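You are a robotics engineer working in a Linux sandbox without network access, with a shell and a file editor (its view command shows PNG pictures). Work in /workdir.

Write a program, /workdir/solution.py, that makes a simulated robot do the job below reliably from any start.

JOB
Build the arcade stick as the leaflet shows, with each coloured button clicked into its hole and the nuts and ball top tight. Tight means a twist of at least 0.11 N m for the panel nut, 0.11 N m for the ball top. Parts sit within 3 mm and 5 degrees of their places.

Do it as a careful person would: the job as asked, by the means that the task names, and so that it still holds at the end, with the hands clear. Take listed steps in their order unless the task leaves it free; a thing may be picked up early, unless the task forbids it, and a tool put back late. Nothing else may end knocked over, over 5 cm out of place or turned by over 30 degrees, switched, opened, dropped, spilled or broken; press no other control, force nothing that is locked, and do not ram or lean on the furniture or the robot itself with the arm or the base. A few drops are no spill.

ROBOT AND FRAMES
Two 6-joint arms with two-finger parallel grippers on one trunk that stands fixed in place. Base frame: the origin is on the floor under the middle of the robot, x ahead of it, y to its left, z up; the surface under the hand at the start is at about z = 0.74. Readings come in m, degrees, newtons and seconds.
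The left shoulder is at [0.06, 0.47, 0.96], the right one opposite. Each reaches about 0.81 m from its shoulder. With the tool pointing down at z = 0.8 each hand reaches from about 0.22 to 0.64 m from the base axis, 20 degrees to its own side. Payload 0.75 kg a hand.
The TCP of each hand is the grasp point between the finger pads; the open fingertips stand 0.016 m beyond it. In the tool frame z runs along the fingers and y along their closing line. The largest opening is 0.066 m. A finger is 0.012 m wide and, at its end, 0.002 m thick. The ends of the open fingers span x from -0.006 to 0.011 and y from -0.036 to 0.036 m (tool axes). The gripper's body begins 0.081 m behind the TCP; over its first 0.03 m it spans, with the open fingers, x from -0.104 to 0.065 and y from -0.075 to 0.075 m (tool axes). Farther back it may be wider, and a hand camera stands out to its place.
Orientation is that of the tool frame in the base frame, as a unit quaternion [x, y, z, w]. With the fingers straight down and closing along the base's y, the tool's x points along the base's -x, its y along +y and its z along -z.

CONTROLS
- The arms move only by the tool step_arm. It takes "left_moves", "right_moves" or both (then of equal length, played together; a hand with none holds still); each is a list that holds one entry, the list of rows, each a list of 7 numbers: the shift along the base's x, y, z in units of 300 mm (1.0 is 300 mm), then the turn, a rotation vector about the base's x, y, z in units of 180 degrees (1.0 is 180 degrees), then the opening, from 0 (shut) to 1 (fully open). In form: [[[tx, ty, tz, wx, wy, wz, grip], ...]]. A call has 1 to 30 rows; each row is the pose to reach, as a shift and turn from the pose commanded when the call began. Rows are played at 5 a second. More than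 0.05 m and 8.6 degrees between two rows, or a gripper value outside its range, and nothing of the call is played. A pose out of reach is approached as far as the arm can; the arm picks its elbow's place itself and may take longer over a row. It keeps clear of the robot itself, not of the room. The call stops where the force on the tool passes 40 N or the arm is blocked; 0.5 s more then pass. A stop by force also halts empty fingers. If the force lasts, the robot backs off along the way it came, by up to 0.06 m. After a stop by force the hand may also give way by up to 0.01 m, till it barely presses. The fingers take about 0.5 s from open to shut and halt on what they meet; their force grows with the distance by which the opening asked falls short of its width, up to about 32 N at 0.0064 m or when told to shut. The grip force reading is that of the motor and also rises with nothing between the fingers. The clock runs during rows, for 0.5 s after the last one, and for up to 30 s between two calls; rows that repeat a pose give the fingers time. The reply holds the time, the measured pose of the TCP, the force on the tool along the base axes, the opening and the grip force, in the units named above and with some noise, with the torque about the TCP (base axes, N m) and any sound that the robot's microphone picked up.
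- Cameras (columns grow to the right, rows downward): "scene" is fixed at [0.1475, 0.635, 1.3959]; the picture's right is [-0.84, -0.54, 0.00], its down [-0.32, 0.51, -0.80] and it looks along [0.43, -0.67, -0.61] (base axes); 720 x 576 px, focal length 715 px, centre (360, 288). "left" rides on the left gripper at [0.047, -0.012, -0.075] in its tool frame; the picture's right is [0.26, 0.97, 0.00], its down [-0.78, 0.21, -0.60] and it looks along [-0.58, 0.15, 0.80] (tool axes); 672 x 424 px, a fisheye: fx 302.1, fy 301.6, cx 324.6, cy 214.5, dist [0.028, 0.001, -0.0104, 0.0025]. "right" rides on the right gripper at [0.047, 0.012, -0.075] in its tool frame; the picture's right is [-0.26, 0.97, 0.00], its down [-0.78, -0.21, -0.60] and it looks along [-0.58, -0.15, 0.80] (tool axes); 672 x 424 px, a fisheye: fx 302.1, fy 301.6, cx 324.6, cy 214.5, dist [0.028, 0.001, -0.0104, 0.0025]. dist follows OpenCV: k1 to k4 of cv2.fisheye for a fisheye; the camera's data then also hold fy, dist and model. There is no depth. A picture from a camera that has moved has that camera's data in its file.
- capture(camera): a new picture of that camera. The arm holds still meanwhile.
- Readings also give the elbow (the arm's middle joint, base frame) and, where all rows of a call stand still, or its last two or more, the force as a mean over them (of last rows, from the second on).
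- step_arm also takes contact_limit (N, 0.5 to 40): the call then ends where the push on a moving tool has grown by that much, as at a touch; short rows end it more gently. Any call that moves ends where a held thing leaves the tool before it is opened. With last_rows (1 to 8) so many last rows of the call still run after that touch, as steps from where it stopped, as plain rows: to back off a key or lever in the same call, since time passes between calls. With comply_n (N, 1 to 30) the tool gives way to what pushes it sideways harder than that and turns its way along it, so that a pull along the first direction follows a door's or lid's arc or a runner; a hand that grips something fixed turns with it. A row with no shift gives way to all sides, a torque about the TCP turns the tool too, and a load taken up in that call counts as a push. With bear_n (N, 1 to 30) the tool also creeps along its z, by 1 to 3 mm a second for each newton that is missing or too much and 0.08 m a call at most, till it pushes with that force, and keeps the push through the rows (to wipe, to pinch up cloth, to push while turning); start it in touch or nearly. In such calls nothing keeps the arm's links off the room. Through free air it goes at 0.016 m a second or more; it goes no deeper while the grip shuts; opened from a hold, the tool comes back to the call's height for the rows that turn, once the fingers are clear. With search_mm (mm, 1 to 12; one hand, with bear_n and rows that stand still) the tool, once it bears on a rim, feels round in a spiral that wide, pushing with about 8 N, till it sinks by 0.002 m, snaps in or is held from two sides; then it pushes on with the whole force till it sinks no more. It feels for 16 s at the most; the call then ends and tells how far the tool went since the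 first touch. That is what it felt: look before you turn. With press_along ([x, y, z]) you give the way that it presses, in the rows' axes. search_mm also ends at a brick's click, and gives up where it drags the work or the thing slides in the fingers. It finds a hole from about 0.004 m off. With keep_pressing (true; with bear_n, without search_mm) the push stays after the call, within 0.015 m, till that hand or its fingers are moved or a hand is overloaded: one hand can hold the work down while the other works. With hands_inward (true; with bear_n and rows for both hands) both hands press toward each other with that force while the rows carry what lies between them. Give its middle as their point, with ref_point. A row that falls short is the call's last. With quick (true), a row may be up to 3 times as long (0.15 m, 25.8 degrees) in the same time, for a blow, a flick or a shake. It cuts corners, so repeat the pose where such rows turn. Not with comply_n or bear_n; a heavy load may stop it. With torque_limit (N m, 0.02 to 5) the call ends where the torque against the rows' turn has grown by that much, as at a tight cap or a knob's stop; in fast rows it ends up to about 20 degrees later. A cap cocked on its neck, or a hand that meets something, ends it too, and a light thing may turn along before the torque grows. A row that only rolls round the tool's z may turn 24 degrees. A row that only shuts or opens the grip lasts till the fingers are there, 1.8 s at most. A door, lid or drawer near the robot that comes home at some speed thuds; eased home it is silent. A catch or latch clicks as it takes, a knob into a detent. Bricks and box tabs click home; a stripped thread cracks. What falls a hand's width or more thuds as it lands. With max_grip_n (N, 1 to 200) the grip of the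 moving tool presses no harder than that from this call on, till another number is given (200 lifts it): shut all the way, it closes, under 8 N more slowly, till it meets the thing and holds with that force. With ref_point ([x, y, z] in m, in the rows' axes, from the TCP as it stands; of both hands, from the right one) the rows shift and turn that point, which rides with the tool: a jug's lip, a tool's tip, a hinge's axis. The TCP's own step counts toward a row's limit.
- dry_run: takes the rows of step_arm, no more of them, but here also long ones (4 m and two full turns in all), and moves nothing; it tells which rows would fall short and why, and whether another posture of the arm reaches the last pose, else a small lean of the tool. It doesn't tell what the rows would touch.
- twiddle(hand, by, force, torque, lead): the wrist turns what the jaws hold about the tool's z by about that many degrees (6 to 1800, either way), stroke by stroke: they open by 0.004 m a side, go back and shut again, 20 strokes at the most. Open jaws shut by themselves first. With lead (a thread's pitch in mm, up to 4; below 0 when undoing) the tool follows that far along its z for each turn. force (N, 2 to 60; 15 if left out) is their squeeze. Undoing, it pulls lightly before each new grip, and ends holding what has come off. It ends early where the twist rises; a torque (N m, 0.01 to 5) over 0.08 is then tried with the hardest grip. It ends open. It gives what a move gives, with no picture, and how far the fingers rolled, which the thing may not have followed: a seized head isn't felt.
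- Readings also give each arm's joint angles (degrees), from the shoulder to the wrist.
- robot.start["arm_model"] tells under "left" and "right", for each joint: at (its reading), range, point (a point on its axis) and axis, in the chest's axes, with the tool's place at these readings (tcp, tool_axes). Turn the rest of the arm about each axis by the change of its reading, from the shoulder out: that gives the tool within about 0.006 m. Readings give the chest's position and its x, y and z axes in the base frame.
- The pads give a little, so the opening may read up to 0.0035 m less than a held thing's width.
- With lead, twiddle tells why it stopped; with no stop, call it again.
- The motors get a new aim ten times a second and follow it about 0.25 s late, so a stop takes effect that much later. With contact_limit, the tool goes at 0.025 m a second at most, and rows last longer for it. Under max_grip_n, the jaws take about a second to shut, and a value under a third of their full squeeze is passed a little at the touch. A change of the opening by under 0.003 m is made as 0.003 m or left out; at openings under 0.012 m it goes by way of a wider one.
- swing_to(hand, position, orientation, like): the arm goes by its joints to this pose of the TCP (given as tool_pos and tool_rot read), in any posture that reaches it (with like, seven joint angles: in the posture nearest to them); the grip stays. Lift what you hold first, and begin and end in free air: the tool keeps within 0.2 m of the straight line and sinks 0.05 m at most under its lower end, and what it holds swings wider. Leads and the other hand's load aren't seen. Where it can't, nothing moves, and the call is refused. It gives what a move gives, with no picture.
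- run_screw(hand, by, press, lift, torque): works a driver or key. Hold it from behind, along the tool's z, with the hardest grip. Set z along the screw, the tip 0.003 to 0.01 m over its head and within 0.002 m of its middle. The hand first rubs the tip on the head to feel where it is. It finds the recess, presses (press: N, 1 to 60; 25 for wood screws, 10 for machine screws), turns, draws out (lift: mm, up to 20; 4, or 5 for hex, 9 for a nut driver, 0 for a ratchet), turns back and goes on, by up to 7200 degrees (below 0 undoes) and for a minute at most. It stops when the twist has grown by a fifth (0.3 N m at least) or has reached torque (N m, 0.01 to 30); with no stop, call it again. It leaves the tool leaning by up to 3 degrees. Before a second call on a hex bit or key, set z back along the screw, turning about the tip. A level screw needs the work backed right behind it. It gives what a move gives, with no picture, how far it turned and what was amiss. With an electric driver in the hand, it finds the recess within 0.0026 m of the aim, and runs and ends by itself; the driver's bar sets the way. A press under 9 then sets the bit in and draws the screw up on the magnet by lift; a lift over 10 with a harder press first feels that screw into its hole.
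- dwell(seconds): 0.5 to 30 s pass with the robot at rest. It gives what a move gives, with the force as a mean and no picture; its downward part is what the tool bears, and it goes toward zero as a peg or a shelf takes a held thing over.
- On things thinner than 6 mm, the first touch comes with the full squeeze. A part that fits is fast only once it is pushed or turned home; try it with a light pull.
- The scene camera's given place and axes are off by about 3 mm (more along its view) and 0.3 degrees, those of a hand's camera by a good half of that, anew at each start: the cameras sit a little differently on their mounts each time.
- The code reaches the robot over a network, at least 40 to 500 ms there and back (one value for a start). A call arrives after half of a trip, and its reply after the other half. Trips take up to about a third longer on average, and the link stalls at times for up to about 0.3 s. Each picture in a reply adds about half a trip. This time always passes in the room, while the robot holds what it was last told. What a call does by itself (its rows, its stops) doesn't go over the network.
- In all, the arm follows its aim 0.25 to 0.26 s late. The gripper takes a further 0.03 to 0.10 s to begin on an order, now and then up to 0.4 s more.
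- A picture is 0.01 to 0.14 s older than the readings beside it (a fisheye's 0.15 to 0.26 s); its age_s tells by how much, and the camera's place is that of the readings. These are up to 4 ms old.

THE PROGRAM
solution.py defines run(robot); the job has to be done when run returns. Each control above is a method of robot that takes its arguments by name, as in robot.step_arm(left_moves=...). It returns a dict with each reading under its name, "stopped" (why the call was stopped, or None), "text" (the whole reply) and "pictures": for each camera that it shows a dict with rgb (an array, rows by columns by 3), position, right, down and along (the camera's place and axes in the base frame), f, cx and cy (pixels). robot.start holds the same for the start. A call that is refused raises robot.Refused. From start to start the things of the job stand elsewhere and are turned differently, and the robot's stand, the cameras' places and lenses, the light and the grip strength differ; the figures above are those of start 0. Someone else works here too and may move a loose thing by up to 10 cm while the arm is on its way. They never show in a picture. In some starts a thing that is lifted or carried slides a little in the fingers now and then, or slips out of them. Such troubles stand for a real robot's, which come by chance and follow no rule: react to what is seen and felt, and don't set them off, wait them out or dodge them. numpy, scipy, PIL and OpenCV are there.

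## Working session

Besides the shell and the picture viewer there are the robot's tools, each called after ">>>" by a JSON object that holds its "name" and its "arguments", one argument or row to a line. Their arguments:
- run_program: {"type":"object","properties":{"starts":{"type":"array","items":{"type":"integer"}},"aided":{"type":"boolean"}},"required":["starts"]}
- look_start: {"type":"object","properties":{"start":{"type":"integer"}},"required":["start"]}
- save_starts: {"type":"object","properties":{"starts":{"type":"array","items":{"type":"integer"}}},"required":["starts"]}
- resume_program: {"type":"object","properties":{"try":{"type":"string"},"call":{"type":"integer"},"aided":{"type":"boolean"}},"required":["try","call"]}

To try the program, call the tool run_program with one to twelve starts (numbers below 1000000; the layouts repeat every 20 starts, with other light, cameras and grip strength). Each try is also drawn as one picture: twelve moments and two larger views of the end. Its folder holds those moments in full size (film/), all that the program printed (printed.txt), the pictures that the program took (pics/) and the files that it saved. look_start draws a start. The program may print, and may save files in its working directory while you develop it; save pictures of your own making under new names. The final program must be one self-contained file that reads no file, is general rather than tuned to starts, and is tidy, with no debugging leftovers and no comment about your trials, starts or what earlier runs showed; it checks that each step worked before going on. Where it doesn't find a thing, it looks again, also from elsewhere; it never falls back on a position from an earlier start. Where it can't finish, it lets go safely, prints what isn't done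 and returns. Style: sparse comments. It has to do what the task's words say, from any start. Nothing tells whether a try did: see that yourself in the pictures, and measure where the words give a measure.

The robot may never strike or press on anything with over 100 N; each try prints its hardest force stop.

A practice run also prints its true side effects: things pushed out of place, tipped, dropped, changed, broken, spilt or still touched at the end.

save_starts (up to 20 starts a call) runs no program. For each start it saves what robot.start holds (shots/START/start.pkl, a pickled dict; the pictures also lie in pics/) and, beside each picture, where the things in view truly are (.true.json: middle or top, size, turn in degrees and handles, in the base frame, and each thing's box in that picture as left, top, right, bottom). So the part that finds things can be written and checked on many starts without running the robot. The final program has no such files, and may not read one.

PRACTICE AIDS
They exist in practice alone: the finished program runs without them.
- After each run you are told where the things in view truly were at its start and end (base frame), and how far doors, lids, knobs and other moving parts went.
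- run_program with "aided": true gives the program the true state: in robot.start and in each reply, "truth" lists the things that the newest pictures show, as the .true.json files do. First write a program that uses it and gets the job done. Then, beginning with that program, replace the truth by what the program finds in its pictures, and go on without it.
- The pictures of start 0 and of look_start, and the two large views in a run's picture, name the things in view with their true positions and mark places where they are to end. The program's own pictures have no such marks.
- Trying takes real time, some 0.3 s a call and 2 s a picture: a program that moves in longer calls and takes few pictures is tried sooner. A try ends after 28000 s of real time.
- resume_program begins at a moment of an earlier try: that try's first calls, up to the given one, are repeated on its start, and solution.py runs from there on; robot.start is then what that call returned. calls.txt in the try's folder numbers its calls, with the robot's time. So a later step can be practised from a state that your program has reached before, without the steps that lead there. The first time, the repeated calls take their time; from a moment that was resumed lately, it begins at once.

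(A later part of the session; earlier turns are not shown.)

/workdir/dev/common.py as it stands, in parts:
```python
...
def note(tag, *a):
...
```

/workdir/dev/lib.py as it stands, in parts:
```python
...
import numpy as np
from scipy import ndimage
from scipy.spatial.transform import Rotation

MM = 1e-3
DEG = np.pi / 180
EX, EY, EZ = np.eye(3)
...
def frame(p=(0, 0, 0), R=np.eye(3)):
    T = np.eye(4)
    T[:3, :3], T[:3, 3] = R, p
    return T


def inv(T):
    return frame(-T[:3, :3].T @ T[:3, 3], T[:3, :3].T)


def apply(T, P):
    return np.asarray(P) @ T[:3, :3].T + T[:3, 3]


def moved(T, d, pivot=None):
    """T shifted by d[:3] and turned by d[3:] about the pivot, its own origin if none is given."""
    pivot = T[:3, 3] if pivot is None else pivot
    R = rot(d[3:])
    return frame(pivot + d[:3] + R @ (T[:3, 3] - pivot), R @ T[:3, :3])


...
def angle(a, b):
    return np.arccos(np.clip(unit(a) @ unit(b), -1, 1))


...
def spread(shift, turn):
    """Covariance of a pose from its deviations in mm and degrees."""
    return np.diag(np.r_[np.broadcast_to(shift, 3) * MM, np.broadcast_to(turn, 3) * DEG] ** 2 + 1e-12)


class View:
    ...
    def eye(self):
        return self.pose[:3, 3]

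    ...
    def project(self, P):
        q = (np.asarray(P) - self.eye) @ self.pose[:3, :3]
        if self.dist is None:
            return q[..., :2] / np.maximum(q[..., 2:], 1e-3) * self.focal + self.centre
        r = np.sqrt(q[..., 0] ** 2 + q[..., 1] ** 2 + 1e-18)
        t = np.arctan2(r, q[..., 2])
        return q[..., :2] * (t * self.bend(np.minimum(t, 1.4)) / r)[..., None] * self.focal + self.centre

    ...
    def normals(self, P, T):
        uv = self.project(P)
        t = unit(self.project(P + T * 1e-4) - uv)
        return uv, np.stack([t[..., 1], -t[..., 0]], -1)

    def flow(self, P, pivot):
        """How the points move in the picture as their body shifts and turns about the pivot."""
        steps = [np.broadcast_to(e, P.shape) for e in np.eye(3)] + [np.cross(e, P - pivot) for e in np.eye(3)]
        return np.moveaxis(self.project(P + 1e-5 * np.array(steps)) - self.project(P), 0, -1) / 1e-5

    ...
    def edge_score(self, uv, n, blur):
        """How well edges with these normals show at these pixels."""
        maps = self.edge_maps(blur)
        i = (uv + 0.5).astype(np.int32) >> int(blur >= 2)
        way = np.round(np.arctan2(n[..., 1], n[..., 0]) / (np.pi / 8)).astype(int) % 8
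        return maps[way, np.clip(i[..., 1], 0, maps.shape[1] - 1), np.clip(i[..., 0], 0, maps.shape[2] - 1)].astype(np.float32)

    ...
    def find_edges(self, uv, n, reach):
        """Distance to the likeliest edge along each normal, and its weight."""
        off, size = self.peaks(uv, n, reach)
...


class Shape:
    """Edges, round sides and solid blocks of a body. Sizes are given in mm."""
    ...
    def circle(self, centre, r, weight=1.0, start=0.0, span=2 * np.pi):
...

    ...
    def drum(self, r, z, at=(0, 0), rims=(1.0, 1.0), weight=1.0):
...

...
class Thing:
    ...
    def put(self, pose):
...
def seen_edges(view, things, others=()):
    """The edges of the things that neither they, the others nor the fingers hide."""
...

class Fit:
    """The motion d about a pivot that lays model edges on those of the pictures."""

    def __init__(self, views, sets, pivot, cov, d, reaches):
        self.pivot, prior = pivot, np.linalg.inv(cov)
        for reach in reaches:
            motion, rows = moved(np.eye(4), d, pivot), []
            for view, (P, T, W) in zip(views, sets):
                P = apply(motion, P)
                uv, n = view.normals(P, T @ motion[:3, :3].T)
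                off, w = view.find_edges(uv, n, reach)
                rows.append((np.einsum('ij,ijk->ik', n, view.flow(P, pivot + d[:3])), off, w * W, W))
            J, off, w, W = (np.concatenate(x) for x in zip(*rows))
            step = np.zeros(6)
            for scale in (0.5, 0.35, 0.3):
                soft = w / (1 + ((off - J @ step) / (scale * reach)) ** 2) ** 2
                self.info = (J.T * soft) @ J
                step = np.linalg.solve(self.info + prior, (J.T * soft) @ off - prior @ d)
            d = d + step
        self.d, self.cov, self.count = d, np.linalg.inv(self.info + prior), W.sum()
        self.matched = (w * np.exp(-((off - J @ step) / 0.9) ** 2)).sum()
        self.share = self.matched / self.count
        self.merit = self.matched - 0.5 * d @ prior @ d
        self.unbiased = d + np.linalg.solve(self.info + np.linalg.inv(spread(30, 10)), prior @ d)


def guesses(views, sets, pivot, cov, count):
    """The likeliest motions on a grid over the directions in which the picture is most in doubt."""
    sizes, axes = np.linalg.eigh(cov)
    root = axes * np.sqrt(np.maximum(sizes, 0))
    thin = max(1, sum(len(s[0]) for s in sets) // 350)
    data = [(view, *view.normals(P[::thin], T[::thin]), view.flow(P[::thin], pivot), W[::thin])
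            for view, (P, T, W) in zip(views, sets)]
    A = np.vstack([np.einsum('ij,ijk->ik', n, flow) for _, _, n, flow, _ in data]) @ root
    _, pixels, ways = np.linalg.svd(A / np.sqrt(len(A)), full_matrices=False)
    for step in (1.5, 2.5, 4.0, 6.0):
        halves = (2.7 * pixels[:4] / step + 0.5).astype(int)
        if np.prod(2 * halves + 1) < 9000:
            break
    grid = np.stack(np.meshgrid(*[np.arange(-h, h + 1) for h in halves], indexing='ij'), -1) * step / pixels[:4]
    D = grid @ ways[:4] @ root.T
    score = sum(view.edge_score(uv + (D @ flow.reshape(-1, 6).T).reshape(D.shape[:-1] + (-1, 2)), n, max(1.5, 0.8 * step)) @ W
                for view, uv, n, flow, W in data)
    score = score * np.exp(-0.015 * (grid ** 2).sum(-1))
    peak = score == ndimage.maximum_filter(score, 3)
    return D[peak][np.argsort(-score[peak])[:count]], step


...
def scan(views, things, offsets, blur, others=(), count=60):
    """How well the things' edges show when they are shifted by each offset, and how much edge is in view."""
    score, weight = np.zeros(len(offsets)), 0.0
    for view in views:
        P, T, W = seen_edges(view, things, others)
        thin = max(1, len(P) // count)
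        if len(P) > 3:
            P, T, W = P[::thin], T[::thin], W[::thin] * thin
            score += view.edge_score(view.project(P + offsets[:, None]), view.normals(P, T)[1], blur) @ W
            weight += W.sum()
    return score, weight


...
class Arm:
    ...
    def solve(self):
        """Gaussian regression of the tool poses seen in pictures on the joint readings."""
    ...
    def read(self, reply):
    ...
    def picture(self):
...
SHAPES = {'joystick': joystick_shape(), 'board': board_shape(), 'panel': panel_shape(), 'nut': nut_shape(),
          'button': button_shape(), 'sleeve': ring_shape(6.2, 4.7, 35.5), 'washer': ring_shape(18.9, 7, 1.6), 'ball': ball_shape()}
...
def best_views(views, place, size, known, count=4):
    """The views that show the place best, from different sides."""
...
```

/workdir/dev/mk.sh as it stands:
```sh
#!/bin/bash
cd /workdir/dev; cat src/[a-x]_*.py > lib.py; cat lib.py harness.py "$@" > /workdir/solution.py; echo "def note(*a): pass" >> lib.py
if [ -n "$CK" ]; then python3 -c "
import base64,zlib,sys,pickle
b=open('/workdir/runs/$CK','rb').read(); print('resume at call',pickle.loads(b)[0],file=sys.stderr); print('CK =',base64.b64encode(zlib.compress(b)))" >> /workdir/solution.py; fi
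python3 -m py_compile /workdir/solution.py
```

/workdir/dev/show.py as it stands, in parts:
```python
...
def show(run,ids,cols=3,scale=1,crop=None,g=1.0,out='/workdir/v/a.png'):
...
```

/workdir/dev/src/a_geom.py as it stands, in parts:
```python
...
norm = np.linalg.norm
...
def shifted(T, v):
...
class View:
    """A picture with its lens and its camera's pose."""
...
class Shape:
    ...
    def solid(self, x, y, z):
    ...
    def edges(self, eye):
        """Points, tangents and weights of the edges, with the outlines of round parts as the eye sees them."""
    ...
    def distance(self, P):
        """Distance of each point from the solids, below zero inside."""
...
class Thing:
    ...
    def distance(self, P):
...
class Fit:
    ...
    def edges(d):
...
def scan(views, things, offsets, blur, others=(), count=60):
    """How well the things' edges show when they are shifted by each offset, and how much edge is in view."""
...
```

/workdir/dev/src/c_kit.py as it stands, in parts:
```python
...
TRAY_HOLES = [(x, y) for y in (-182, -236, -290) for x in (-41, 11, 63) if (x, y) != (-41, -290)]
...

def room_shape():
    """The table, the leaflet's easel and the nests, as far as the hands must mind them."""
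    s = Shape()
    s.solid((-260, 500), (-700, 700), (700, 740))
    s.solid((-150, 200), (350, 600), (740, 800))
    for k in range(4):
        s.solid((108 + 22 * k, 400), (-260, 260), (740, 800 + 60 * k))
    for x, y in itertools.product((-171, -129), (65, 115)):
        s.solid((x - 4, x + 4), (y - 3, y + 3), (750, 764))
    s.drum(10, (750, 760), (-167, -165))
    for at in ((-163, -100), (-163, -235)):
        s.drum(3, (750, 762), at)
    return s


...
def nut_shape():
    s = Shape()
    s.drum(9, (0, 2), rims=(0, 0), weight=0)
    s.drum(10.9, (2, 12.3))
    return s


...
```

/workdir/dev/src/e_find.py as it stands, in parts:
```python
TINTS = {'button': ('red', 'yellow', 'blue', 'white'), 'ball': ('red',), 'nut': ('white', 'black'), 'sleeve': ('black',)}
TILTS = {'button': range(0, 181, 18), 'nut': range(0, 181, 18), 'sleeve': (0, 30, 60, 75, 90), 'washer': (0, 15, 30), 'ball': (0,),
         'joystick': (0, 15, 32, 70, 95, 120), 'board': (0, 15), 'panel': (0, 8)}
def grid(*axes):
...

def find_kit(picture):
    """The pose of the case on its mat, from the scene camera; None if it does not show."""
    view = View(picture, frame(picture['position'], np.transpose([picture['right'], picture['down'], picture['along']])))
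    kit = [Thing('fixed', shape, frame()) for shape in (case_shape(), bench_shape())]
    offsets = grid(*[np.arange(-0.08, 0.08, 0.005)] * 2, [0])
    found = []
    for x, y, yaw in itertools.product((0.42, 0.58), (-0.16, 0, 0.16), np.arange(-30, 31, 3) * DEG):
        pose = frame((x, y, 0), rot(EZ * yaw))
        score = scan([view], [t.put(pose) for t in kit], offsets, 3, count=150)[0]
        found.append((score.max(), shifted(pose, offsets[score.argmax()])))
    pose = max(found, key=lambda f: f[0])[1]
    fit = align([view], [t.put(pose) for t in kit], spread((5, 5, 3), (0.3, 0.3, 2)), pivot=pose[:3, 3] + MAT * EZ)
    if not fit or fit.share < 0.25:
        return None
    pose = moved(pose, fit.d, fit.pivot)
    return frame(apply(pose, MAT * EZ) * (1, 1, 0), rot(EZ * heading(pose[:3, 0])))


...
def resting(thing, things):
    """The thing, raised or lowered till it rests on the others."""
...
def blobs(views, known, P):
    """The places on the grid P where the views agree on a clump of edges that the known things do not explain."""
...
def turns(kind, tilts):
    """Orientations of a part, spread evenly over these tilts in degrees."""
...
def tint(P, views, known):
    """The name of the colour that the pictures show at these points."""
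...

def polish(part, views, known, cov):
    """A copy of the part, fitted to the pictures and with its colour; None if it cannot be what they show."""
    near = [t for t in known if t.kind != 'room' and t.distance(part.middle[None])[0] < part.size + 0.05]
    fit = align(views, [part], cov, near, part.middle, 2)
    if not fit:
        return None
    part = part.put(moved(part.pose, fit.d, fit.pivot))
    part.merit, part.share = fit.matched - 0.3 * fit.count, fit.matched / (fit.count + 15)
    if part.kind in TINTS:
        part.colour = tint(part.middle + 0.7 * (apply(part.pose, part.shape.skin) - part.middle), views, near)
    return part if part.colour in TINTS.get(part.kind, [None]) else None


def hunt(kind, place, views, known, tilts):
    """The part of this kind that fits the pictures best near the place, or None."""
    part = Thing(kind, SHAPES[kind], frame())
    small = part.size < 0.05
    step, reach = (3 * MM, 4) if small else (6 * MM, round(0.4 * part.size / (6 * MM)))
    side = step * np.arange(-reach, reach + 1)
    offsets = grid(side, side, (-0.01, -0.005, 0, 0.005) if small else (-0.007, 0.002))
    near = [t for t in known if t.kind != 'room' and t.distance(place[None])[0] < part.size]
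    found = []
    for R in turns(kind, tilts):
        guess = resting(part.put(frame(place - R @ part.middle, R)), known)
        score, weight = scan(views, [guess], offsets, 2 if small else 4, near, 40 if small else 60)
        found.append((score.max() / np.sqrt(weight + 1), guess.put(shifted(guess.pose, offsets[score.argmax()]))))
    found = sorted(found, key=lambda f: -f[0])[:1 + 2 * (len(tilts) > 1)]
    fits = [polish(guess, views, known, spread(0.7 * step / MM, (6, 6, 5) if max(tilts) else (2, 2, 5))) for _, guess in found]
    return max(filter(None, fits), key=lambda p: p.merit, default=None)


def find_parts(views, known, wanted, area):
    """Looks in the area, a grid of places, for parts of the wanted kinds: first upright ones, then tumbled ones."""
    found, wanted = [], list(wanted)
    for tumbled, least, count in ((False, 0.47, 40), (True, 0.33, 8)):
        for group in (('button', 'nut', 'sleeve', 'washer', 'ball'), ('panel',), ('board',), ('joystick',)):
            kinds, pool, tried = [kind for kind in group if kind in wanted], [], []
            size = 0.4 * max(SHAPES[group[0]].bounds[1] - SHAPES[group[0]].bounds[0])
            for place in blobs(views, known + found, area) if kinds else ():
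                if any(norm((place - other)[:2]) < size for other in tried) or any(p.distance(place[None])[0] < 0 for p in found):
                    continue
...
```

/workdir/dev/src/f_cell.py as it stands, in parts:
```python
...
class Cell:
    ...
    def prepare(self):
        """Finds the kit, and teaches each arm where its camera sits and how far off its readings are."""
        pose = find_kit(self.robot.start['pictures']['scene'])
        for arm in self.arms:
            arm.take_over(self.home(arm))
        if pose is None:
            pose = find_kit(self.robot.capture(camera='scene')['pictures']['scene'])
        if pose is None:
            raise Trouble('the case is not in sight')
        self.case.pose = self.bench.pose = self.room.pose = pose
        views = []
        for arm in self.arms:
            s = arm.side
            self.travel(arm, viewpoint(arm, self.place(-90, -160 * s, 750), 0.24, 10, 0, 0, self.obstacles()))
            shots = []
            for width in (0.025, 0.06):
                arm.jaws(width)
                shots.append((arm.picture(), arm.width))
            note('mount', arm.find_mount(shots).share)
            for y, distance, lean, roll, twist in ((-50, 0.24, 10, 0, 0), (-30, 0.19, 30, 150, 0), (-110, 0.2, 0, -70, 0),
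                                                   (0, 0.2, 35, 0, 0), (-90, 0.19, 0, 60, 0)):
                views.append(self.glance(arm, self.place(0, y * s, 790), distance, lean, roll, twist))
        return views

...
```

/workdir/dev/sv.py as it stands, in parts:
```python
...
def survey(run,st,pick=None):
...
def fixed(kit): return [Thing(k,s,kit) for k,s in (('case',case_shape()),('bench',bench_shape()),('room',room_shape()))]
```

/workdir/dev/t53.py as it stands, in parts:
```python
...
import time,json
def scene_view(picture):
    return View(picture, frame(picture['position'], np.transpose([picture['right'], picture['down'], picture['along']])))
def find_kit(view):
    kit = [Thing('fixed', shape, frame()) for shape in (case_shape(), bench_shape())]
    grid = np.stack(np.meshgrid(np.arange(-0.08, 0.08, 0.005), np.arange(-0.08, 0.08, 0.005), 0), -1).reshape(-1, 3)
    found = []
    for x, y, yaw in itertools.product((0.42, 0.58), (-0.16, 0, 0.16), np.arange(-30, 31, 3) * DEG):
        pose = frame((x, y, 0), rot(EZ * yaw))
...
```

View /workdir/v/a.png

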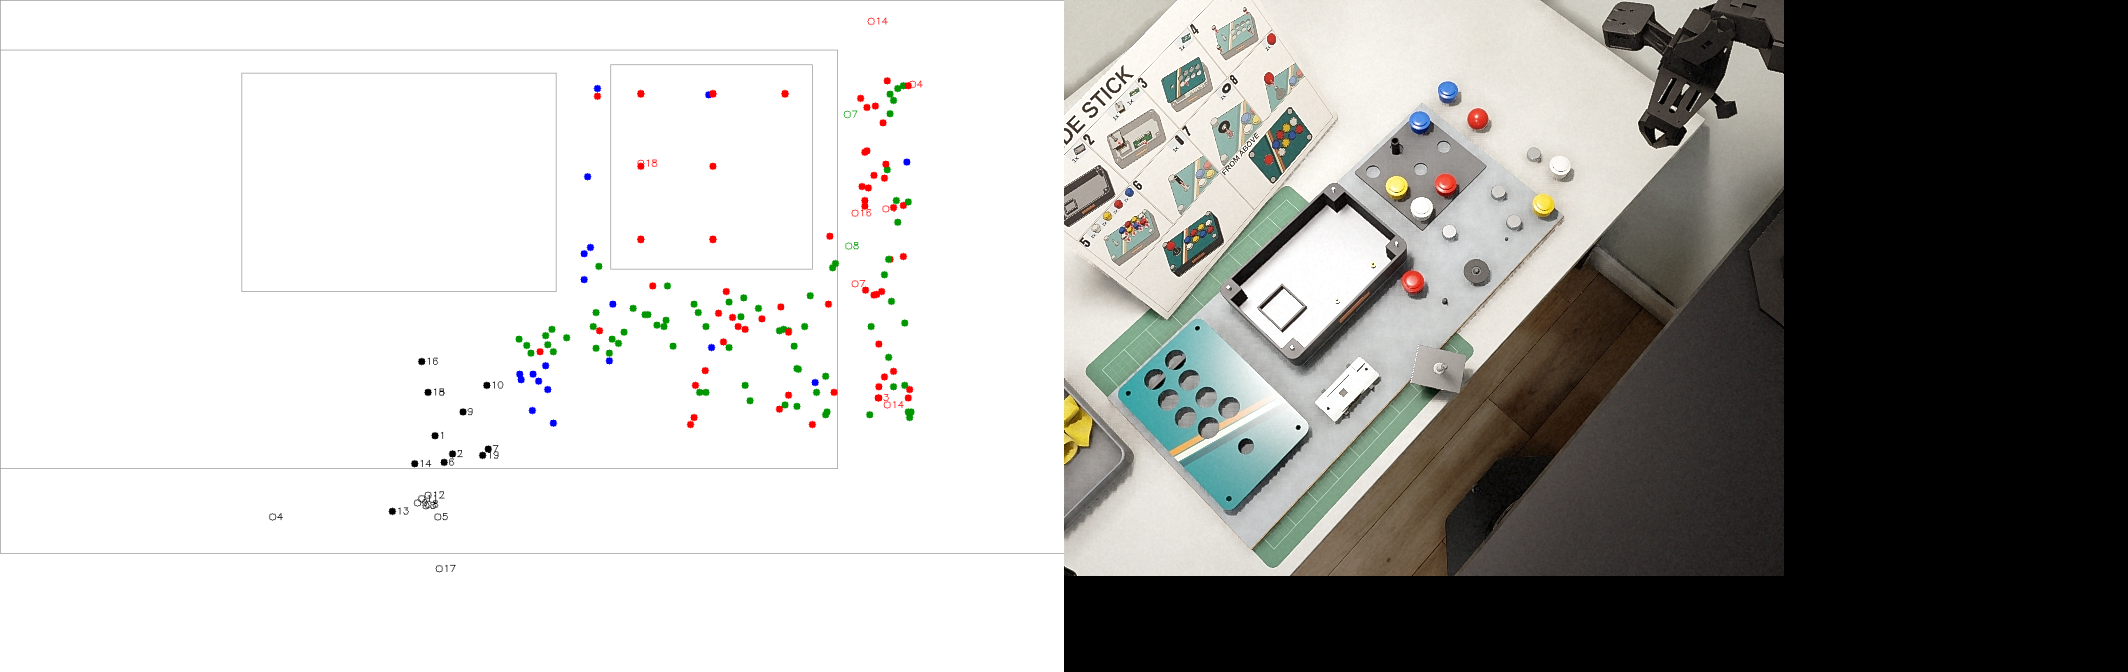

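```bash
cd /workdir/dev; python3 - <<'E'
import re
s=open('src/a_geom.py').read()
a=s.index('class Fit:'); b=s.index('def guesses(')
s=s[:a]+'''class Fit:
    """The motion d about a pivot that lays model edges on those of the pictures; each picture may slip by `slack` pixels."""

    def __init__(self, views, sets, pivot, cov, d, reaches, slack=1e-3):
        self.pivot, slips = pivot, np.eye(len(views))
        prior, x = block_diag(np.linalg.inv(cov), np.eye(2 * len(views)) / slack ** 2), np.r_[d, np.zeros(2 * len(views))]
        for reach in reaches:
            motion, rows = moved(np.eye(4), x[:6], pivot), []
            for view, (P, T, W), own in zip(views, sets, slips):
                P = apply(motion, P)
                uv, n = view.normals(P, T @ motion[:3, :3].T)
                off, w = view.find_edges(uv + own @ x[6:].reshape(-1, 2), n, reach)
                rows.append((np.c_[np.einsum('ij,ijk->ik', n, view.flow(P, pivot + x[:3])), np.kron(own, n)], off, w * W, W))
            J, off, w, W = (np.concatenate(column) for column in zip(*rows))
            step = 0 * x
            for scale in (0.5, 0.35, 0.3):
                soft = w / (1 + ((off - J @ step) / (scale * reach)) ** 2) ** 2
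                info = (J.T * soft) @ J
                step = np.linalg.solve(info + prior, (J.T * soft) @ off - prior @ x)
            x = x + step
        self.d, self.info, self.cov, self.count = x[:6], info[:6, :6], np.linalg.inv(info + prior)[:6, :6], W.sum()
        self.matched = (w * np.exp(-((off - J @ step) / 0.9) ** 2)).sum()
        self.share = self.matched / self.count
        self.merit = self.matched - 0.5 * x @ prior @ x
        self.unbiased = self.d + np.linalg.solve(self.info + np.linalg.inv(spread(30, 10)), prior[:6] @ x)


'''+s[b:]
s=s.replace("from scipy import ndimage\n","from scipy import ndimage\nfrom scipy.linalg import block_diag\n")
s=s.replace("""            score += view.edge_score(view.project(P + offsets[:, None]), view.normals(P, T)[1], blur) @ W
""","""            uv, n = view.normals(P, T)
            middle = P.mean(0)
            score += view.edge_score(uv + (view.project(middle + offsets) - view.project(middle))[:, None], n, blur) @ W
""")
open('src/a_geom.py','w').write(s)
E
grep -n "scan(" src/*.py
cat > t62.py <<'E'
# nut / ball / button shares with slack, started from the truth
from sv import *
import lib
def pol(part,views,near,cov,slack):
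    for reaches in ((5,4,3),(3,2,2)):
        sets=[seen_edges(v,[part],near) for v in views]
        fit=Fit(views,sets,part.middle,cov,np.zeros(6),reaches,slack); part=part.put(moved(part.pose,fit.d,fit.pivot))
    return part,fit
def nut(r,h,lo,sd,r2=10.9):
    s=Shape(); s.drum(9,(0,2),rims=(0,0),weight=0); s.drum(r2,(2,h-.5),rims=(lo,0),weight=sd); s.circle((0,0,h),r); return s
D=[]
for run,st in ((29,44),(30,40),(30,41),(30,42),(30,46),(30,49),(30,50)):
    V,kit,truth=survey(run,st,range(6,25)); F=fixed(kit)
    for u in truth:
        if u['kind']=='nut' and u['tilt']<2:
            X=apply(kit,u['c']*MM); D.append((best_views(V,X,.03,F),X,F,kit,u))
    del V
for name,sh in (('old',SHAPES['nut']),('a',nut(10.2,12.3,.4,.4)),('b',nut(10.6,12,.4,.4)),('c',nut(10.9,12,.4,.4)),('d',nut(10.6,12,.4,.4,10.5)),('e',nut(10.6,11.5,.4,.4))):
    for slack in (1e-3,1.5):
        S=[];E=[]
        for W,X,F,kit,u in D:
            p,f=pol(Thing('nut',sh,frame(X-.006*EZ)),W,F[:2],spread(2,2),slack); S.append(f.share); E.append(np.r_[(p.at-X)*1e3+(0,0,6),angle(p.axis,EZ)/DEG])
        print(name,slack,np.percentile(S,(0,10,50,90)),np.mean(E,0),np.std(E,0))
E
./mk.sh common.py s1.py; python3 t62.py
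```

```text
src/a_geom.py:473:def scan(views, things, offsets, blur, others=(), count=60):
src/e_find.py:20:        score = scan([view], [t.put(pose) for t in kit], offsets, 3, count=150)[0]
src/e_find.py:130:        score, weight = scan(views, [guess], offsets, 2 if small else 4, near, 40 if small else 60)
old 0.001 [0.42 0.44 0.54 0.6 ] [ 0.01 -0.41  0.01  2.65] [0.44 0.52 0.45 0.79]
old 1.5 [0.47 0.51 0.61 0.68] [ 0.1  -0.26  0.    2.83] [0.35 0.5  0.44 0.68]
a 0.001 [0.41 0.48 0.58 0.7 ] [ 0.19 -0.42  0.28  1.09] [0.59 0.36 0.93 0.64]
a 1.5 [0.56 0.61 0.7  0.76] [ 0.32 -0.28  0.4   1.19] [0.44 0.45 0.38 0.63]
b 0.001 [0.41 0.46 0.55 0.65] [ 0.22 -0.4   0.21  2.08] [0.49 0.47 0.64 0.64]
b 1.5 [0.53 0.57 0.66 0.7 ] [ 0.22 -0.37  0.16  2.49] [0.4  0.41 0.42 0.46]
c 0.001 [0.42 0.46 0.55 0.62] [ 0.06 -0.39  0.3   2.48] [0.42 0.52 0.36 0.72]
c 1.5 [0.48 0.53 0.62 0.68] [ 0.08 -0.32  0.2   2.83] [0.3  0.47 0.42 0.73]
d 0.001 [0.43 0.47 0.55 0.64] [ 0.35 -0.41  0.11  1.91] [0.58 0.45 0.58 0.75]
d 1.5 [0.52 0.57 0.65 0.69] [ 0.28 -0.35  0.13  2.37] [0.39 0.41 0.43 0.46]
e 0.001 [0.42 0.47 0.54 0.65] [ 0.22 -0.4   0.64  2.02] [0.51 0.46 0.64 0.73]
e 1.5 [0.52 0.58 0.65 0.7 ] [ 0.25 -0.36  0.6   2.45] [0.4  0.43 0.39 0.5 ]
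```

```bash
cd /workdir/dev; python3 - <<'E'
s=open('src/a_geom.py').read()
a=s.index('def scan(')
s=s[:a]+'''def scan(views, things, offsets, blur, count):
    """How well the things' edges show when they are shifted by each offset, and how much edge is in view."""
    score, weight = np.zeros(len(offsets)), 0.0
    for view in views:
        P, T, W = seen_edges(view, things)
        thin = max(1, len(P) // count)
        if len(P) > 3:
            P, T, W = P[::thin], T[::thin], W[::thin] * thin
            score += view.edge_score(view.project(P + offsets[:, None]), view.normals(P, T)[1], blur) @ W
            weight += W.sum()
    return score, weight
'''
open('src/a_geom.py','w').write(s)
s=open('src/c_kit.py').read()
s=s.replace("""    s.drum(10.9, (2, 12.3))
""","""    s.drum(10.9, (2, 11.8), rims=(0.4, 0), weight=0.4)
    s.circle((0, 0, 12.3), 10.2)
""")
s=s.replace("""def room_shape():""","""def tray_shape():
    s = Shape()
    s.solid((-62.1, 84.2), (-311.3, -159), (750, 755))
    for at in TRAY_HOLES:
        s.circle((*at, 755), 10.5)
    return s


def room_shape():""")
open('src/c_kit.py','w').write(s)
s=open('src/e_find.py').read()
s=s.replace("offsets, 3, count=150)","offsets, 3, 150)")
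s=s.replace('''def find_kit(picture):
    """The pose of the case on its mat, from the scene camera; None if it does not show."""
    view = View(picture, frame(picture['position'], np.transpose([picture['right'], picture['down'], picture['along']])))
''','''def scene_view(picture):
    return View(picture, frame(picture['position'], np.transpose([picture['right'], picture['down'], picture['along']])))


def find_kit(view):
    """The pose of the case on its mat, from the scene camera; None if it does not show."""
''')
a=s.index('def polish(')
s=s[:a]+'''def polish(part, views, known, cov):
    """A copy of the part, fitted to the pictures and with its colour; None if it cannot be what they show."""
    near = [t for t in known if t.kind != 'room' and t.distance(part.middle[None])[0] < part.size + 0.05]
    for reaches in ((6, 4, 3), (4, 3, 2, 2))[part.size < 0.05:] + ((3, 2, 2),):
        sets = [seen_edges(view, [part], near) for view in views]
        shown = [(view, edges) for view, edges in zip(views, sets) if len(edges[0]) > 5]
        if not shown:
            return None
        fit = Fit(*zip(*shown), part.middle, cov, np.zeros(6), reaches, slack=1.5)
        part = part.put(moved(part.pose, fit.d, fit.pivot))
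    part.merit, part.share = fit.matched - 0.35 * fit.count, fit.matched / (fit.count + 10)
    if part.kind in TINTS:
        part.colour = tint(part.middle + 0.7 * (apply(part.pose, part.shape.skin) - part.middle), views, near)
    return part if part.colour in TINTS.get(part.kind, [None]) else None


def hunt(kind, place, views, known, tilts):
    """The part of this kind that fits the pictures best near the place, or None."""
    part = Thing(kind, SHAPES[kind], frame())
    small = part.size < 0.05
    step, reach = (3 * MM, 4) if small else (6 * MM, round(0.4 * part.size / (6 * MM)))
    side = step * np.arange(-reach, reach + 1)
    offsets = grid(side, side, (-0.01, -0.005, 0, 0.005) if small else (-0.007, 0.002))
    floor = [t for t in known if t.kind in ('case', 'bench', 'panel')]
    found = []
    for R in turns(kind, tilts):
        guess = resting(part.put(frame(place - R @ part.middle, R)), floor)
        score, weight = scan(views, [guess], offsets, 2 if small else 4, 40 if small else 60)
        found.append((score.max() / np.sqrt(weight + 1), guess.put(shifted(guess.pose, offsets[score.argmax()]))))
    found = sorted(found, key=lambda f: -f[0])[:8]
    fits = [polish(guess, views, known, spread(0.7 * step / MM, (6, 6, 5) if max(tilts) else (3, 3, 5))) for _, guess in found]
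    return max(filter(None, fits), key=lambda p: p.merit, default=None)


def recognise(kinds, place, views, known, tumbled):
    """The part, of one of these kinds, that explains best what the views show at the place; None if none does."""
    views = best_views(views, place, Thing(None, SHAPES[kinds[0]], frame()).size, known)
    if len(views) < 2:
        return None
    colour = tint(place + grid(*[(-0.005, 0, 0.005)] * 3), views, [])
    kinds = [kind for kind in kinds if colour in ('black', 'white') or colour in TINTS.get(kind, [colour])]
    fits = [hunt(kind, place, views, known, TILTS[kind] if tumbled else (0,)) for kind in kinds]
    note('blob', place, colour, fits)
    return max(filter(None, fits), key=lambda p: p.merit, default=None)


def overlap(a, b):
    return min(a.distance(apply(b.pose, b.shape.skin)).min(), b.distance(apply(a.pose, a.shape.skin)).min(), a.distance(b.middle[None])[0]) < -3 * MM
'''
open('src/e_find.py','w').write(s)
s=open('src/f_cell.py').read()
s=s.replace("find_kit(self.robot.start['pictures']['scene'])","find_kit(scene_view(self.robot.start['pictures']['scene']))").replace("find_kit(self.robot.capture(camera='scene')['pictures']['scene'])","find_kit(scene_view(self.robot.capture(camera='scene')['pictures']['scene']))")
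open('src/f_cell.py','w').write(s)
E
./mk.sh common.py s1.py
cat > t63.py <<'E'
from sv import *
import time,sys,lib
def nt(tag,*a):
    if tag=='blob':
        c=apply(inv(kit),a[0])*1e3; u=min(truth,key=lambda u:norm(u['c']-c)); d=norm(u['c']-c)
        print('    ',c[:2].round(),a[1],' '.join(f"{p.kind[:3]}:{p.share:.2f}/{p.merit:.0f}/t{angle(p.axis,EZ)/DEG:.0f}" for p in a[2] if p),'|',(u['kind'],u['tilt']) if d<20 else '','%.1f'%(time.time()-t))
lib.note=nt
for run,st in eval(sys.argv[1]):
    V,kit,truth=survey(run,st,range(6,25)); F=fixed(kit)+[Thing('tray',tray_shape(),kit)]; t=time.time()
    xs,ys=np.arange(-270,130,3),np.arange(-480,160,3)
    for k,pose in (('board',frame((-.15,.09,.76))),('washer',frame((-.167,-.165,.76))),('panel',frame((-.035,.238,.7635)))):
        F.append(Thing(k,SHAPES[k],kit@pose))
    B=blobs(V,F,apply(kit,grid(xs,ys,[760])*MM).reshape(len(xs),len(ys),3)); print(st,len(B))
    for b in B[:22]: recognise(('button','nut','sleeve','ball'),b,V,F,False)
E
python3 t63.py "((29,44),(30,47))"
```

```text
44 48Traceback (most recent call last):
  File "/workdir/dev/t63.py", line 14, in <module>
    for b in B[:22]: recognise(('button','nut','sleeve','ball'),b,V,F,False)
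                     ~~~~~~~~~^^^^^^^^^^^^^^^^^^^^^^^^^^^^^^^^^^^^^^^^^^^^^^
  File "/workdir/dev/lib.py", line 1204, in recognise
    fits = [hunt(kind, place, views, known, TILTS[kind] if tumbled else (0,)) for kind in kinds]
            ~~~~^^^^^^^^^^^^^^^^^^^^^^^^^^^^^^^^^^^^^^^^^^^^^^^^^^^^^^^^^^^^^
  File "/workdir/dev/lib.py", line 1193, in hunt
    fits = [polish(guess, views, known, spread(0.7 * step / MM, (6, 6, 5) if max(tilts) else (3, 3, 5))) for _, guess in found]
            ~~~~~~^^^^^^^^^^^^^^^^^^^^^^^^^^^^^^^^^^^^^^^^^^^^^^^^^^^^^^^^^^^^^^^^^^^^^^^^^^^^^^^^^^^^^^
  File "/workdir/dev/lib.py", line 1166, in polish
    for reaches in ((6, 4, 3), (4, 3, 2, 2))[part.size < 0.05:] + ((3, 2, 2),):
                   ~~~~~~~~~~~~~~~~~~~~~~~~~^^^^^^^^^^^^^^^^^^^
TypeError: slice indices must be integers or None or have an __index__ method
```

```bash
cd /workdir/dev; sed -i 's/for reaches in ((6, 4, 3), (4, 3, 2, 2))\[part.size < 0.05:\] + ((3, 2, 2),):/for reaches in ((5, 4, 3), (3, 2, 2)) if part.size < 0.05 else ((9, 7, 5), (5, 4, 3), (3, 2, 2)):/' src/e_find.py; ./mk.sh common.py s1.py; python3 t63.py "((29,44),(30,47))"
```

```text
44 48
     [  -9. -375.] yellow but:0.31/-4/t2 | ('button', 82) 0.7
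     [  72. -381.] blue but:0.35/4/t5 | ('button', 180) 0.8
     [-156. -366.] red but:0.38/10/t10 bal:0.67/43/t0 |  0.9
     [-252.   69.] white nut:0.32/2/t1 |  1.0
     [-120. -264.] white but:0.71/81/t1 | ('button', 0) 1.1
     [-108. -198.] white but:0.15/-31/t2 nut:0.55/24/t0 | ('nut', 0) 1.2
     [-111. -285.] white but:0.15/-36/t4 nut:0.21/-10/t1 |  1.3
     [ -96. -147.] white but:0.23/-22/t4 nut:0.61/32/t0 | ('nut', 0) 1.5
     [ -33. -234.] red but:0.70/79/t0 bal:0.51/26/t0 | ('button', 0) 1.5
     [  18. -186.] yellow but:0.69/82/t0 | ('button', 0) 1.6
     [-168. -300.] white but:0.18/-25/t1 nut:0.64/33/t1 | ('nut', 0) 1.7
     [  21. -288.] red but:0.66/70/t1 bal:0.49/22/t0 |  1.8
     [-150. -105.] white but:0.11/-41/t1 nut:0.21/-9/t0 sle:0.64/40/t0 | ('sleeve', 0) 1.9
     [-252.  114.] white but:0.16/-17/t1 nut:0.09/-12/t0 |  2.0
     [-165.   60.] white but:0.21/-25/t3 nut:0.35/3/t1 |  2.1
     [-216.  -66.] white but:0.15/-34/t1 nut:0.27/-4/t3 |  2.2
     [-93. 159.] white but:0.17/-26/t4 nut:0.30/0/t1 |  2.3
     [-87. 111.] white but:0.19/-27/t2 nut:0.15/-17/t1 |  2.5
     [-75. 159.] white but:0.19/-20/t3 nut:0.16/-10/t2 |  2.6
     [-219.   21.] white but:0.09/-55/t5 nut:0.30/-1/t1 |  2.7
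     [-219.  -21.] white but:0.08/-58/t2 nut:0.29/-2/t1 |  2.8
     [-153.  159.] white but:0.15/-26/t5 nut:0.30/2/t0 |  2.9
47 57
     [  -3. -354.] red but:0.63/62/t1 bal:0.52/26/t0 |  0.7
     [-129. -231.] blue but:0.68/73/t1 | ('button', 0) 0.7
     [-180. -375.] red but:0.41/11/t7 bal:0.48/15/t0 |  0.8
     [ -75. -354.] blue but:0.63/68/t10 | ('button', 10) 0.9
     [ -87. -141.] white but:0.18/-30/t5 nut:0.58/25/t1 sle:0.35/4/t4 | ('nut', 0) 1.1
     [  42. -342.] white but:0.17/-30/t1 nut:0.23/-6/t0 | ('nut', 39) 1.2
     [-123.  -99.] white but:0.16/-29/t4 nut:0.64/33/t1 | ('nut', 0) 1.3
     [  15. -195.] yellow but:0.67/76/t1 | ('button', 0) 1.4
     [  18. -234.] yellow but:0.75/86/t1 | ('button', 0) 1.4
     [ -33. -231.] red but:0.71/86/t1 bal:0.52/29/t0 | ('button', 0) 1.5
     [-225.  -78.] white but:0.11/-48/t1 nut:0.26/-5/t1 |  1.6
     [-138. -303.] white but:0.17/-26/t4 nut:0.59/28/t1 | ('nut', 0) 1.7
     [ -30. -198.] white but:0.41/16/t1 nut:0.19/-15/t2 | ('button', 0) 1.8
     [-183.  -54.] white but:0.15/-35/t2 nut:0.13/-18/t1 |  1.9
     [-216.  -21.] white but:0.11/-51/t2 nut:0.27/-4/t1 |  2.0
     [-225.  -39.] white but:0.12/-48/t2 nut:0.19/-14/t3 |  2.1
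     [-165.   57.] white but:0.23/-12/t2 nut:0.24/1/t1 |  2.2
     [-93. 159.] white but:0.19/-22/t1 nut:0.20/-8/t3 |  2.3
     [-84. 114.] white but:0.14/-38/t3 nut:0.16/-15/t1 |  2.5
     [-195. -102.] white but:0.17/-31/t3 nut:0.19/-6/t1 |  2.6
     [-219.   18.] white but:0.12/-44/t2 nut:0.28/-2/t2 |  2.7
     [-204. -333.] white but:0.14/-27/t2 nut:0.25/0/t1 bal:0.16/-14/t0 |  2.7
```

```bash
cd /workdir/dev; cat > t64.py <<'E'
from sv import *
import time,sys,lib
def nt(tag,*a):
    if tag=='blob':
        print('    ',u['kind'],u['tilt'],a[1],' '.join(f"{p.kind[:3]}:{p.share:.2f}/{p.merit:.0f}/t{angle(p.axis,EZ)/DEG:.0f}/d{norm(p.middle-X)*1e3:.0f}" for p in a[2] if p),'%.1f'%(time.time()-t))
lib.note=nt
for run,st in eval(sys.argv[1]):
    V,kit,truth=survey(run,st,range(6,25)); F=fixed(kit)+[Thing('tray',tray_shape(),kit)]; print(st)
    for k,pose in (('board',frame((-.15,.09,.76))),('washer',frame((-.167,-.165,.76))),('panel',frame((-.035,.238,.7635)))):
        F.append(Thing(k,SHAPES[k],kit@pose))
    for u in truth:
        X=apply(kit,u['c']*MM); t=time.time()
        if u['kind']=='joystick': recognise(('joystick',),X+(.012,-.012,-.025),V,F,True)
        elif u['tilt']>3: recognise(('button','nut','ball'),X+(.006,-.006,0),V,F,True)
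E
export OMP_NUM_THREADS=1 OPENBLAS_NUM_THREADS=1; python3 t64.py "((29,44),(30,47),(30,40),(30,41),(30,42))" > o1.txt & python3 t64.py "((30,48),(30,43),(30,45),(30,46),(30,50))" > o2.txt; wait; cat o1.txt o2.txt
```

```text
44
     joystick 13 white joy:0.24/-55/t76/d48 6.9
     button 180 white but:0.68/69/t178/d2 nut:0.48/15/t26/d6 1.7
     button 82 yellow but:0.34/0/t168/d3 1.1
47
     joystick 0 white joy:0.62/235/t0/d1 8.4
     nut 39 white but:0.33/1/t147/d7 nut:0.48/15/t34/d1 1.7
     button 10 blue but:0.64/71/t10/d3 1.1
40
     joystick 12 white joy:0.45/84/t12/d1 8.8
41
     joystick 0 white joy:0.60/214/t0/d1 8.9
42
     joystick 0 white joy:0.65/261/t0/d1 8.8
48
     joystick 13 white joy:0.57/125/t12/d1 6.8
     nut 35 white but:0.31/-2/t149/d5 nut:0.60/24/t38/d2 1.7
43
     button 82 red but:0.47/18/t80/d2 bal:0.38/6/t0/d4 0.8
45
46
     joystick 0 white joy:0.66/296/t0/d1 8.7
50
     joystick 0 white joy:0.62/231/t0/d1 8.9
```

```bash
cd /workdir/dev; for f in r4a.py r5.py r6.py r7.py; do echo "#### $f"; cat $f; done; ls /workdir/runs | head -40 | tr '\n' ' '; sed -n 60,110p common_v2.py
```

```text
#### r4a.py

def over(d, arm, goal, mouth, within=.5):
    p = arm.held
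    d.travel(arm, shifted(goal @ inv(arm.grasp), (mouth + .012) * EZ)); d.check_grasp(arm, d.look(arm))
    arm.settle(shifted(goal @ inv(arm.grasp), (mouth + .003) * EZ), within * MM, [arm.grasp[:3, 3]], 8); d.check_grasp(arm, d.look(arm)); say('rel', mmdeg(gap(p.pose, goal)))

def lower(d, arm, goal, above):
    p = arm.held
    say('LEFT', arm.sink((goal @ inv(arm.grasp))[2, 3] + above, step=3 * MM) * 1e3, 'rel', mmdeg(gap(p.pose, goal))); d.look(arm, False); d.tell(p)

#### r5.py

def pull(d, arm, at):
    g = Grip((0, 0, 31), tool_turn(heading(at - arm.shoulder), 0), 24); T = frame(at) @ g.pose
    d.travel(arm, shifted(T, .02 * EZ), .034); d.look(arm); arm.settle(shifted(T, .006 * EZ), MM, tries=4); arm.sink(T[2, 3] - .001, step=2 * MM)
    arm.jaws(0, 20, 1); say('PULL width', arm.width * 1e3, (arm.at - T[:3, 3]) * 1e3)
    for j in range(8):
        arm.send([shifted(arm.aim, .003 * s * EZ) for s in (.5, 1, 1)]); say('  pull', (arm.at - T[:3, 3]) * 1e3, arm.force, arm.width * 1e3)
        if arm.at[2] - T[2, 3] > .004: break
    d.look(arm, False); say([(t['name'], t['centre'], t['tilt']) for t in d.robot.truth if t['centre'][2] > .78 and ('button' in t['name'] or 'panel' in t['name'])])
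    arm.jaws(.034, rows=1); arm.move(shifted(T, .03 * EZ), free=False)

def press(d, arm, at, most):
    arm.jaws(0, 20, 1)
    T = d.outward(arm, at + (0, 0, .06)); T = frame(at + (0, 0, .030) - T[:3, :3] @ (.003, 0, .016), T[:3, :3])
    d.travel(arm, shifted(T, .015 * EZ)); arm.settle(shifted(T, .004 * EZ), 1.5 * MM, tries=3)
    for j in range(20):
        ok = arm.send([shifted(arm.aim, -.003 * s * EZ) for s in (.5, 1, 1)]); say('  press', (arm.at - T[:3, 3]) * 1e3, arm.force)
        if not ok or norm(arm.force) > most: break
    arm.move(shifted(T, .03 * EZ), free=False)

def run(robot):
    d = restore(robot); arm = d.right
    p = d.of('button')[5]; u, v = HOLES[5]; goal = frame((v * MM, -u * MM, .780))
    arm, goal = d.fetch(p, goal, [arm]); d.tell(p)
    over(d, arm, goal, .016, .35); lower(d, arm, goal, .006); d.release(arm, 4 * MM); p.pose = goal; d.look(arm); d.tell(p)
    pull(d, arm, goal[:3, 3])
    press(d, arm, goal[:3, 3], 37); d.look(arm); d.tell(p)
    pull(d, arm, goal[:3, 3])
#### r6.py

def run(robot):
    d = restore(robot); arm = d.right
    p = arm.held; arm.held = None; p.pose = frame((.002, .07, p.at[2]))
    arm.jaws(.044, rows=1); shot(d, arm, p, 'released')
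    run = sweep(arm, p, d.obstacles(p)); say(len(run), angle(run[0].pose[:3, 2], -EZ) / DEG)
    arm.move(shifted(arm.pose, .035 * EZ))
    T = frame(p.at) @ run[-1].pose
    d.travel(arm, shifted(T, .03 * EZ), .044); shot(d, arm, p)
    arm.move(T, .03); stops = 0
    for k in range(45):
        ok = stroke(d, arm, p, run, 20, torque_limit=0.15)
        if k % 3 == 0 or not ok: arm.jaws(.044, rows=1); shot(d, arm, p, k)
        stops += not ok
        if stops == 3: break
    arm.jaws(.044, rows=1); arm.move(shifted(arm.pose, .035 * EZ)); d.park(arm); d.travel(d.left, d.outward(d.left, (-.1, .16, .86), 50)); shot(d, d.left, p)
#### r7.py

def shaft(d, arm, views):
    j = d.of('joystick')[0]
    d.refit(j, views, spread((1.5, 1.5, .3), (.5, .5, 0))); top = apply(j.pose, (0, 0, .088)); say('SHAFT', top * 1e3, j.axis)
    return top

def run(robot):
    d = restore(robot); arm = d.right
    d.bench.shape = Shape(); d.bench.shape.solid((-204.5, 94.5), (-329.6, 329.6), (740, 749.7)); d.bench.shape.line((0,0,700),(1,0,700))
    views = []
    for p, least, roll in (((-.005, .06, .875), 30, 0), ((-.02, .05, .88), 35, 180), ((.0, .05, .87), 45, 0)):
        try: d.travel(arm, d.outward(arm, p, least, roll), .05); views.append(d.look(arm))
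        except Trouble as t: say(t)
    top = shaft(d, arm, views)
    for kind, z, mouth, end in (('sleeve', .800, .045, .012), ('ball', .838, .007, 0)):
        if kind == 'ball': d.parts.append(Thing('ball', SHAPES['ball'], frame((-.169, -.316, .75))))
        p = d.of(kind)[0]; say(kind, p.at)
        arm, goal = d.fetch(p, frame((*top[:2], z + (.012 if kind == 'sleeve' else 0))), [arm])
        goal[2, 3] = z
        for k in range(36):
            g = goal @ frame(R=rot(EZ * k * 10 * DEG))
            if k == 0 or strain(arm, shifted(g @ inv(arm.grasp), mouth * EZ)) < best[0]: best = strain(arm, shifted(g @ inv(arm.grasp), mouth * EZ)), g
        goal = best[1]; say('strain', best[0])
        d.travel(arm, shifted(goal @ inv(arm.grasp), (mouth + .012) * EZ)); d.check_grasp(arm, d.look(arm))
        arm.settle(shifted(goal @ inv(arm.grasp), (mouth + .006) * EZ), 1 * MM, [arm.grasp[:3, 3]], 4); d.check_grasp(arm, d.look(arm))
        checkpoint(d, kind)
        if kind == 'sleeve':
            say('SEAT', d.seat(arm, shifted(goal, end * EZ), mouth - end, .5 * MM, [(0, 0, 0)])); d.look(arm, False); d.tell(p)
            d.release(arm); p.pose = goal; v = d.look(arm); d.refit(p, [v], spread((1, 1, 3), 1)); d.tell(p)
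        else:
            for off in ((0, 0), (1, 0), (-1, 0), (0, 1), (0, -1), (2, 0), (0, 2), (0, 0)):
                g = shifted(goal, np.r_[off, 0] * MM)
                arm.settle(shifted(g @ inv(arm.grasp), (mouth + .002) * EZ), .35 * MM, [arm.grasp[:3, 3]], 8)
                say('OFF', off, 'rel', mmdeg(gap(p.pose, goal)))
                arm.sink((g @ inv(arm.grasp))[2, 3], step=2 * MM); say('  BLOCK rel', mmdeg(gap(p.pose, goal)))
            d.look(arm, False); checkpoint(d, 'on')
            arm.held = None; arm.jaws(.044, rows=3); shot(d, arm, p, 'released')
002_start0 003_start7 004_start0 005_start7 006_start13 006_start2 006_start7 007_start2 008_start2 009_start2 010_start2 011_start2 012_start2 013_start2 014_start2 015_start26 015_start34 015_start7 016_start2 017_start2 017_start7 018_start13 018_start2 019_start2 020_start2 021_start2 022_start2 023_start2 024_start2 025_start2 026_start2 027_start2 028_start43 028_start44 029_start44 030_start40 030_start41 030_start42 030_start43 030_start45             self.travel(a, T); self.look(a)

    def fetch(self, part, goal, arms=None, leans=range(0, 61, 5)):
        up = {'button': .007, 'washer': .007}.get(part.kind, 0) * EZ; goal = shifted(goal, up)
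        cost, arm, grip = plan(arms or self.arms, part, goal, [o for o in self.obstacles(part)], grips(part.kind, leans))
        say('PLAN', part.kind, arm.name, 'cost %.2f lean %.0f' % (cost, angle(grip.pose[:3, 2], -EZ) / DEG))
        self.pick(part, arm, grip)
        spins = {'joystick': (0, 180), 'board': (0,), 'panel': (0,)}.get(part.kind, range(0, 360, 5))
        goals = [goal @ frame(R=rot(EZ * s * DEG)) for s in spins]
        k = easiest(arm, [g @ inv(arm.grasp) for g in goals], grip.width + 4 * MM, self.obstacles(part))[1]
        return arm, shifted(goals[k or 0], -up)

    def aim(self, arm, goal, hover, close, within=0.5 * MM):
        part = arm.held
        self.travel(arm, shifted(goal @ inv(arm.grasp), hover * EZ))
        self.check_grasp(arm, self.look(arm))
        arm.settle(shifted(goal @ inv(arm.grasp), (close + 0.002) * EZ), 2 * MM, arm.grasp[:3, 3], 2)
        self.check_grasp(arm, self.look(arm))
        arm.settle(shifted(goal @ inv(arm.grasp), close * EZ), within, arm.grasp[:3, 3])
        say('  believed', apply(part.pose, sum(part.shape.bounds) / 2) * 1e3, 'rel', mmdeg(gap(part.pose, goal)))
        self.check_grasp(arm, self.look(arm)); self.tell(part)
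        return goal @ inv(arm.grasp)


def checkpoint(d, name):
    arms = [{k: v for k, v in vars(a).items() if k not in ('robot', 'held', 'reply')} for a in d.arms]
    held = [d.parts.index(a.held) if a.held else None for a in d.arms]
    parts = [{k: v for k, v in vars(p).items() if k != 'shape'} for p in d.parts]
    _pickle.dump((len(Spy.calls), d.origin, arms, held, parts), open(f'ck_{name}.pkl', 'wb')); say('CHECKPOINT', name)

def restore(robot, cls=None):
    import base64, zlib
    n, origin, arms, held, parts = _pickle.loads(zlib.decompress(base64.b64decode(CK)))
    d = object.__new__(cls or Dev); d.robot = Spy(robot); d.origin = origin; CELL.append(d); Spy.calls += [0] * n
    d.case, d.bench, d.room = (Thing('fixed', shape, frame()) for shape in (case_shape(), bench_shape(), room_shape()))
    d.parts = []
    for p in parts:
        t = Thing(p['kind'], SHAPES[p['kind']], None); vars(t).update(p); d.parts.append(t)
    d.arms = d.left, d.right = object.__new__(Arm), object.__new__(Arm)
    for a, s, h in zip(d.arms, arms, held):
        vars(a).update(s); a.robot = d.robot; a.held = None if h is None else d.parts[h]; a.reply = d.robot.dwell(seconds=0.5); a.read(a.reply)
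    return d
```

```bash
cd /workdir/dev; for r in 021 022 023 024 025 026 027; do echo "== $r $(grep -c stroke /workdir/runs/${r}_start2/out.txt) $(grep -c press /workdir/runs/${r}_start2/out.txt)"; done; f=$(grep -l "snap" /workdir/runs/02*_start2/out.txt | head -1); grep -B6 -A2 snap $f | cut -c1-170 | head -14; f=$(grep -l "stroke" /workdir/runs/02*_start2/out.txt | head -1); echo $f; grep -E "stroke|SHOT" $f | cut -c1-200 | (head -4; echo ...; tail -9)
```

```text
== 021 0 0
== 022 0 28
== 023 0 12
== 024 0 8
== 025 45 0
== 026 0 0
== 027 30 0
/workdir/runs/020_start2/out.txt
231    SHOT  [ -64.06 -103.98  809.99] [0.   0.01 1.  ]
235 stroke True start [-0.52 -0.82 -2.61] shut [-0.03 -0.71 -3.7 ] 21.2 end [-0.16 -1.13 -3.44 -0.48  0.23 -0.11] [ 7.15  4.39 -8.79] [-0.01, 0.06, 0.05] 11.8
237    SHOT 0 [ -64.02 -104.03  809.72] [0.   0.01 1.  ]
240 stroke True start [-0.34 -0.59 -2.63] shut [-0.14 -0.3  -2.73] 21.5 end [ 0.21 -0.54 -2.75 -0.22  0.06  0.21] [ 6.71  4.67 -8.01] [-0.03, 0.04, 0.1] 11.4
...
429    SHOT 12 [ -63.97 -104.06  802.68] [-0.  0.  1.]
432 stroke True start [-1.13  0.44 -0.46] shut [-1.06  0.31 -0.25] 21.1 end [-0.98  0.17 -0.23  0.18  0.19  1.17] [6.21 5.56 0.05] [-0.18, 0.06, 0.19] 15.8
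434    SHOT 16 [ -63.99 -104.1   802.65] [-0.  0.  1.]
437 stroke True start [-2.14 -0.6  -0.81] shut [-1.62 -0.59 -0.62] 21.0 end [-1.    0.34 -0.51 -0.03  0.24  1.71] [5.41 4.68 0.37] [-0.09, -0.01, 0.21] 20.1
439    SHOT 20 [ -64.   -104.01  802.51] [-0.  0.  1.]
442 stroke True start [-1.14  0.52  0.62] shut [-1.24  0.51  0.81] 20.9 end [-1.17  0.36  0.64  0.15  0.26  0.96] [ 2.82  3.2  -0.88] [-0.01, 0.0, 0.18] 20.3
444    SHOT 32 [ -64.02 -104.05  802.59] [-0.  0.  1.]
447 stroke True start [-1.45  0.81  0.3 ] shut [-1.44  0.72  0.52] 20.9 end [-0.97  0.29  0.07  0.12 -0.05  0.94] [4.3  3.93 0.19] [0.12, 0.0, 0.17] 19.5
449    SHOT 32 [ -64.   -103.97  802.47] [-0.  0.  1.]
```

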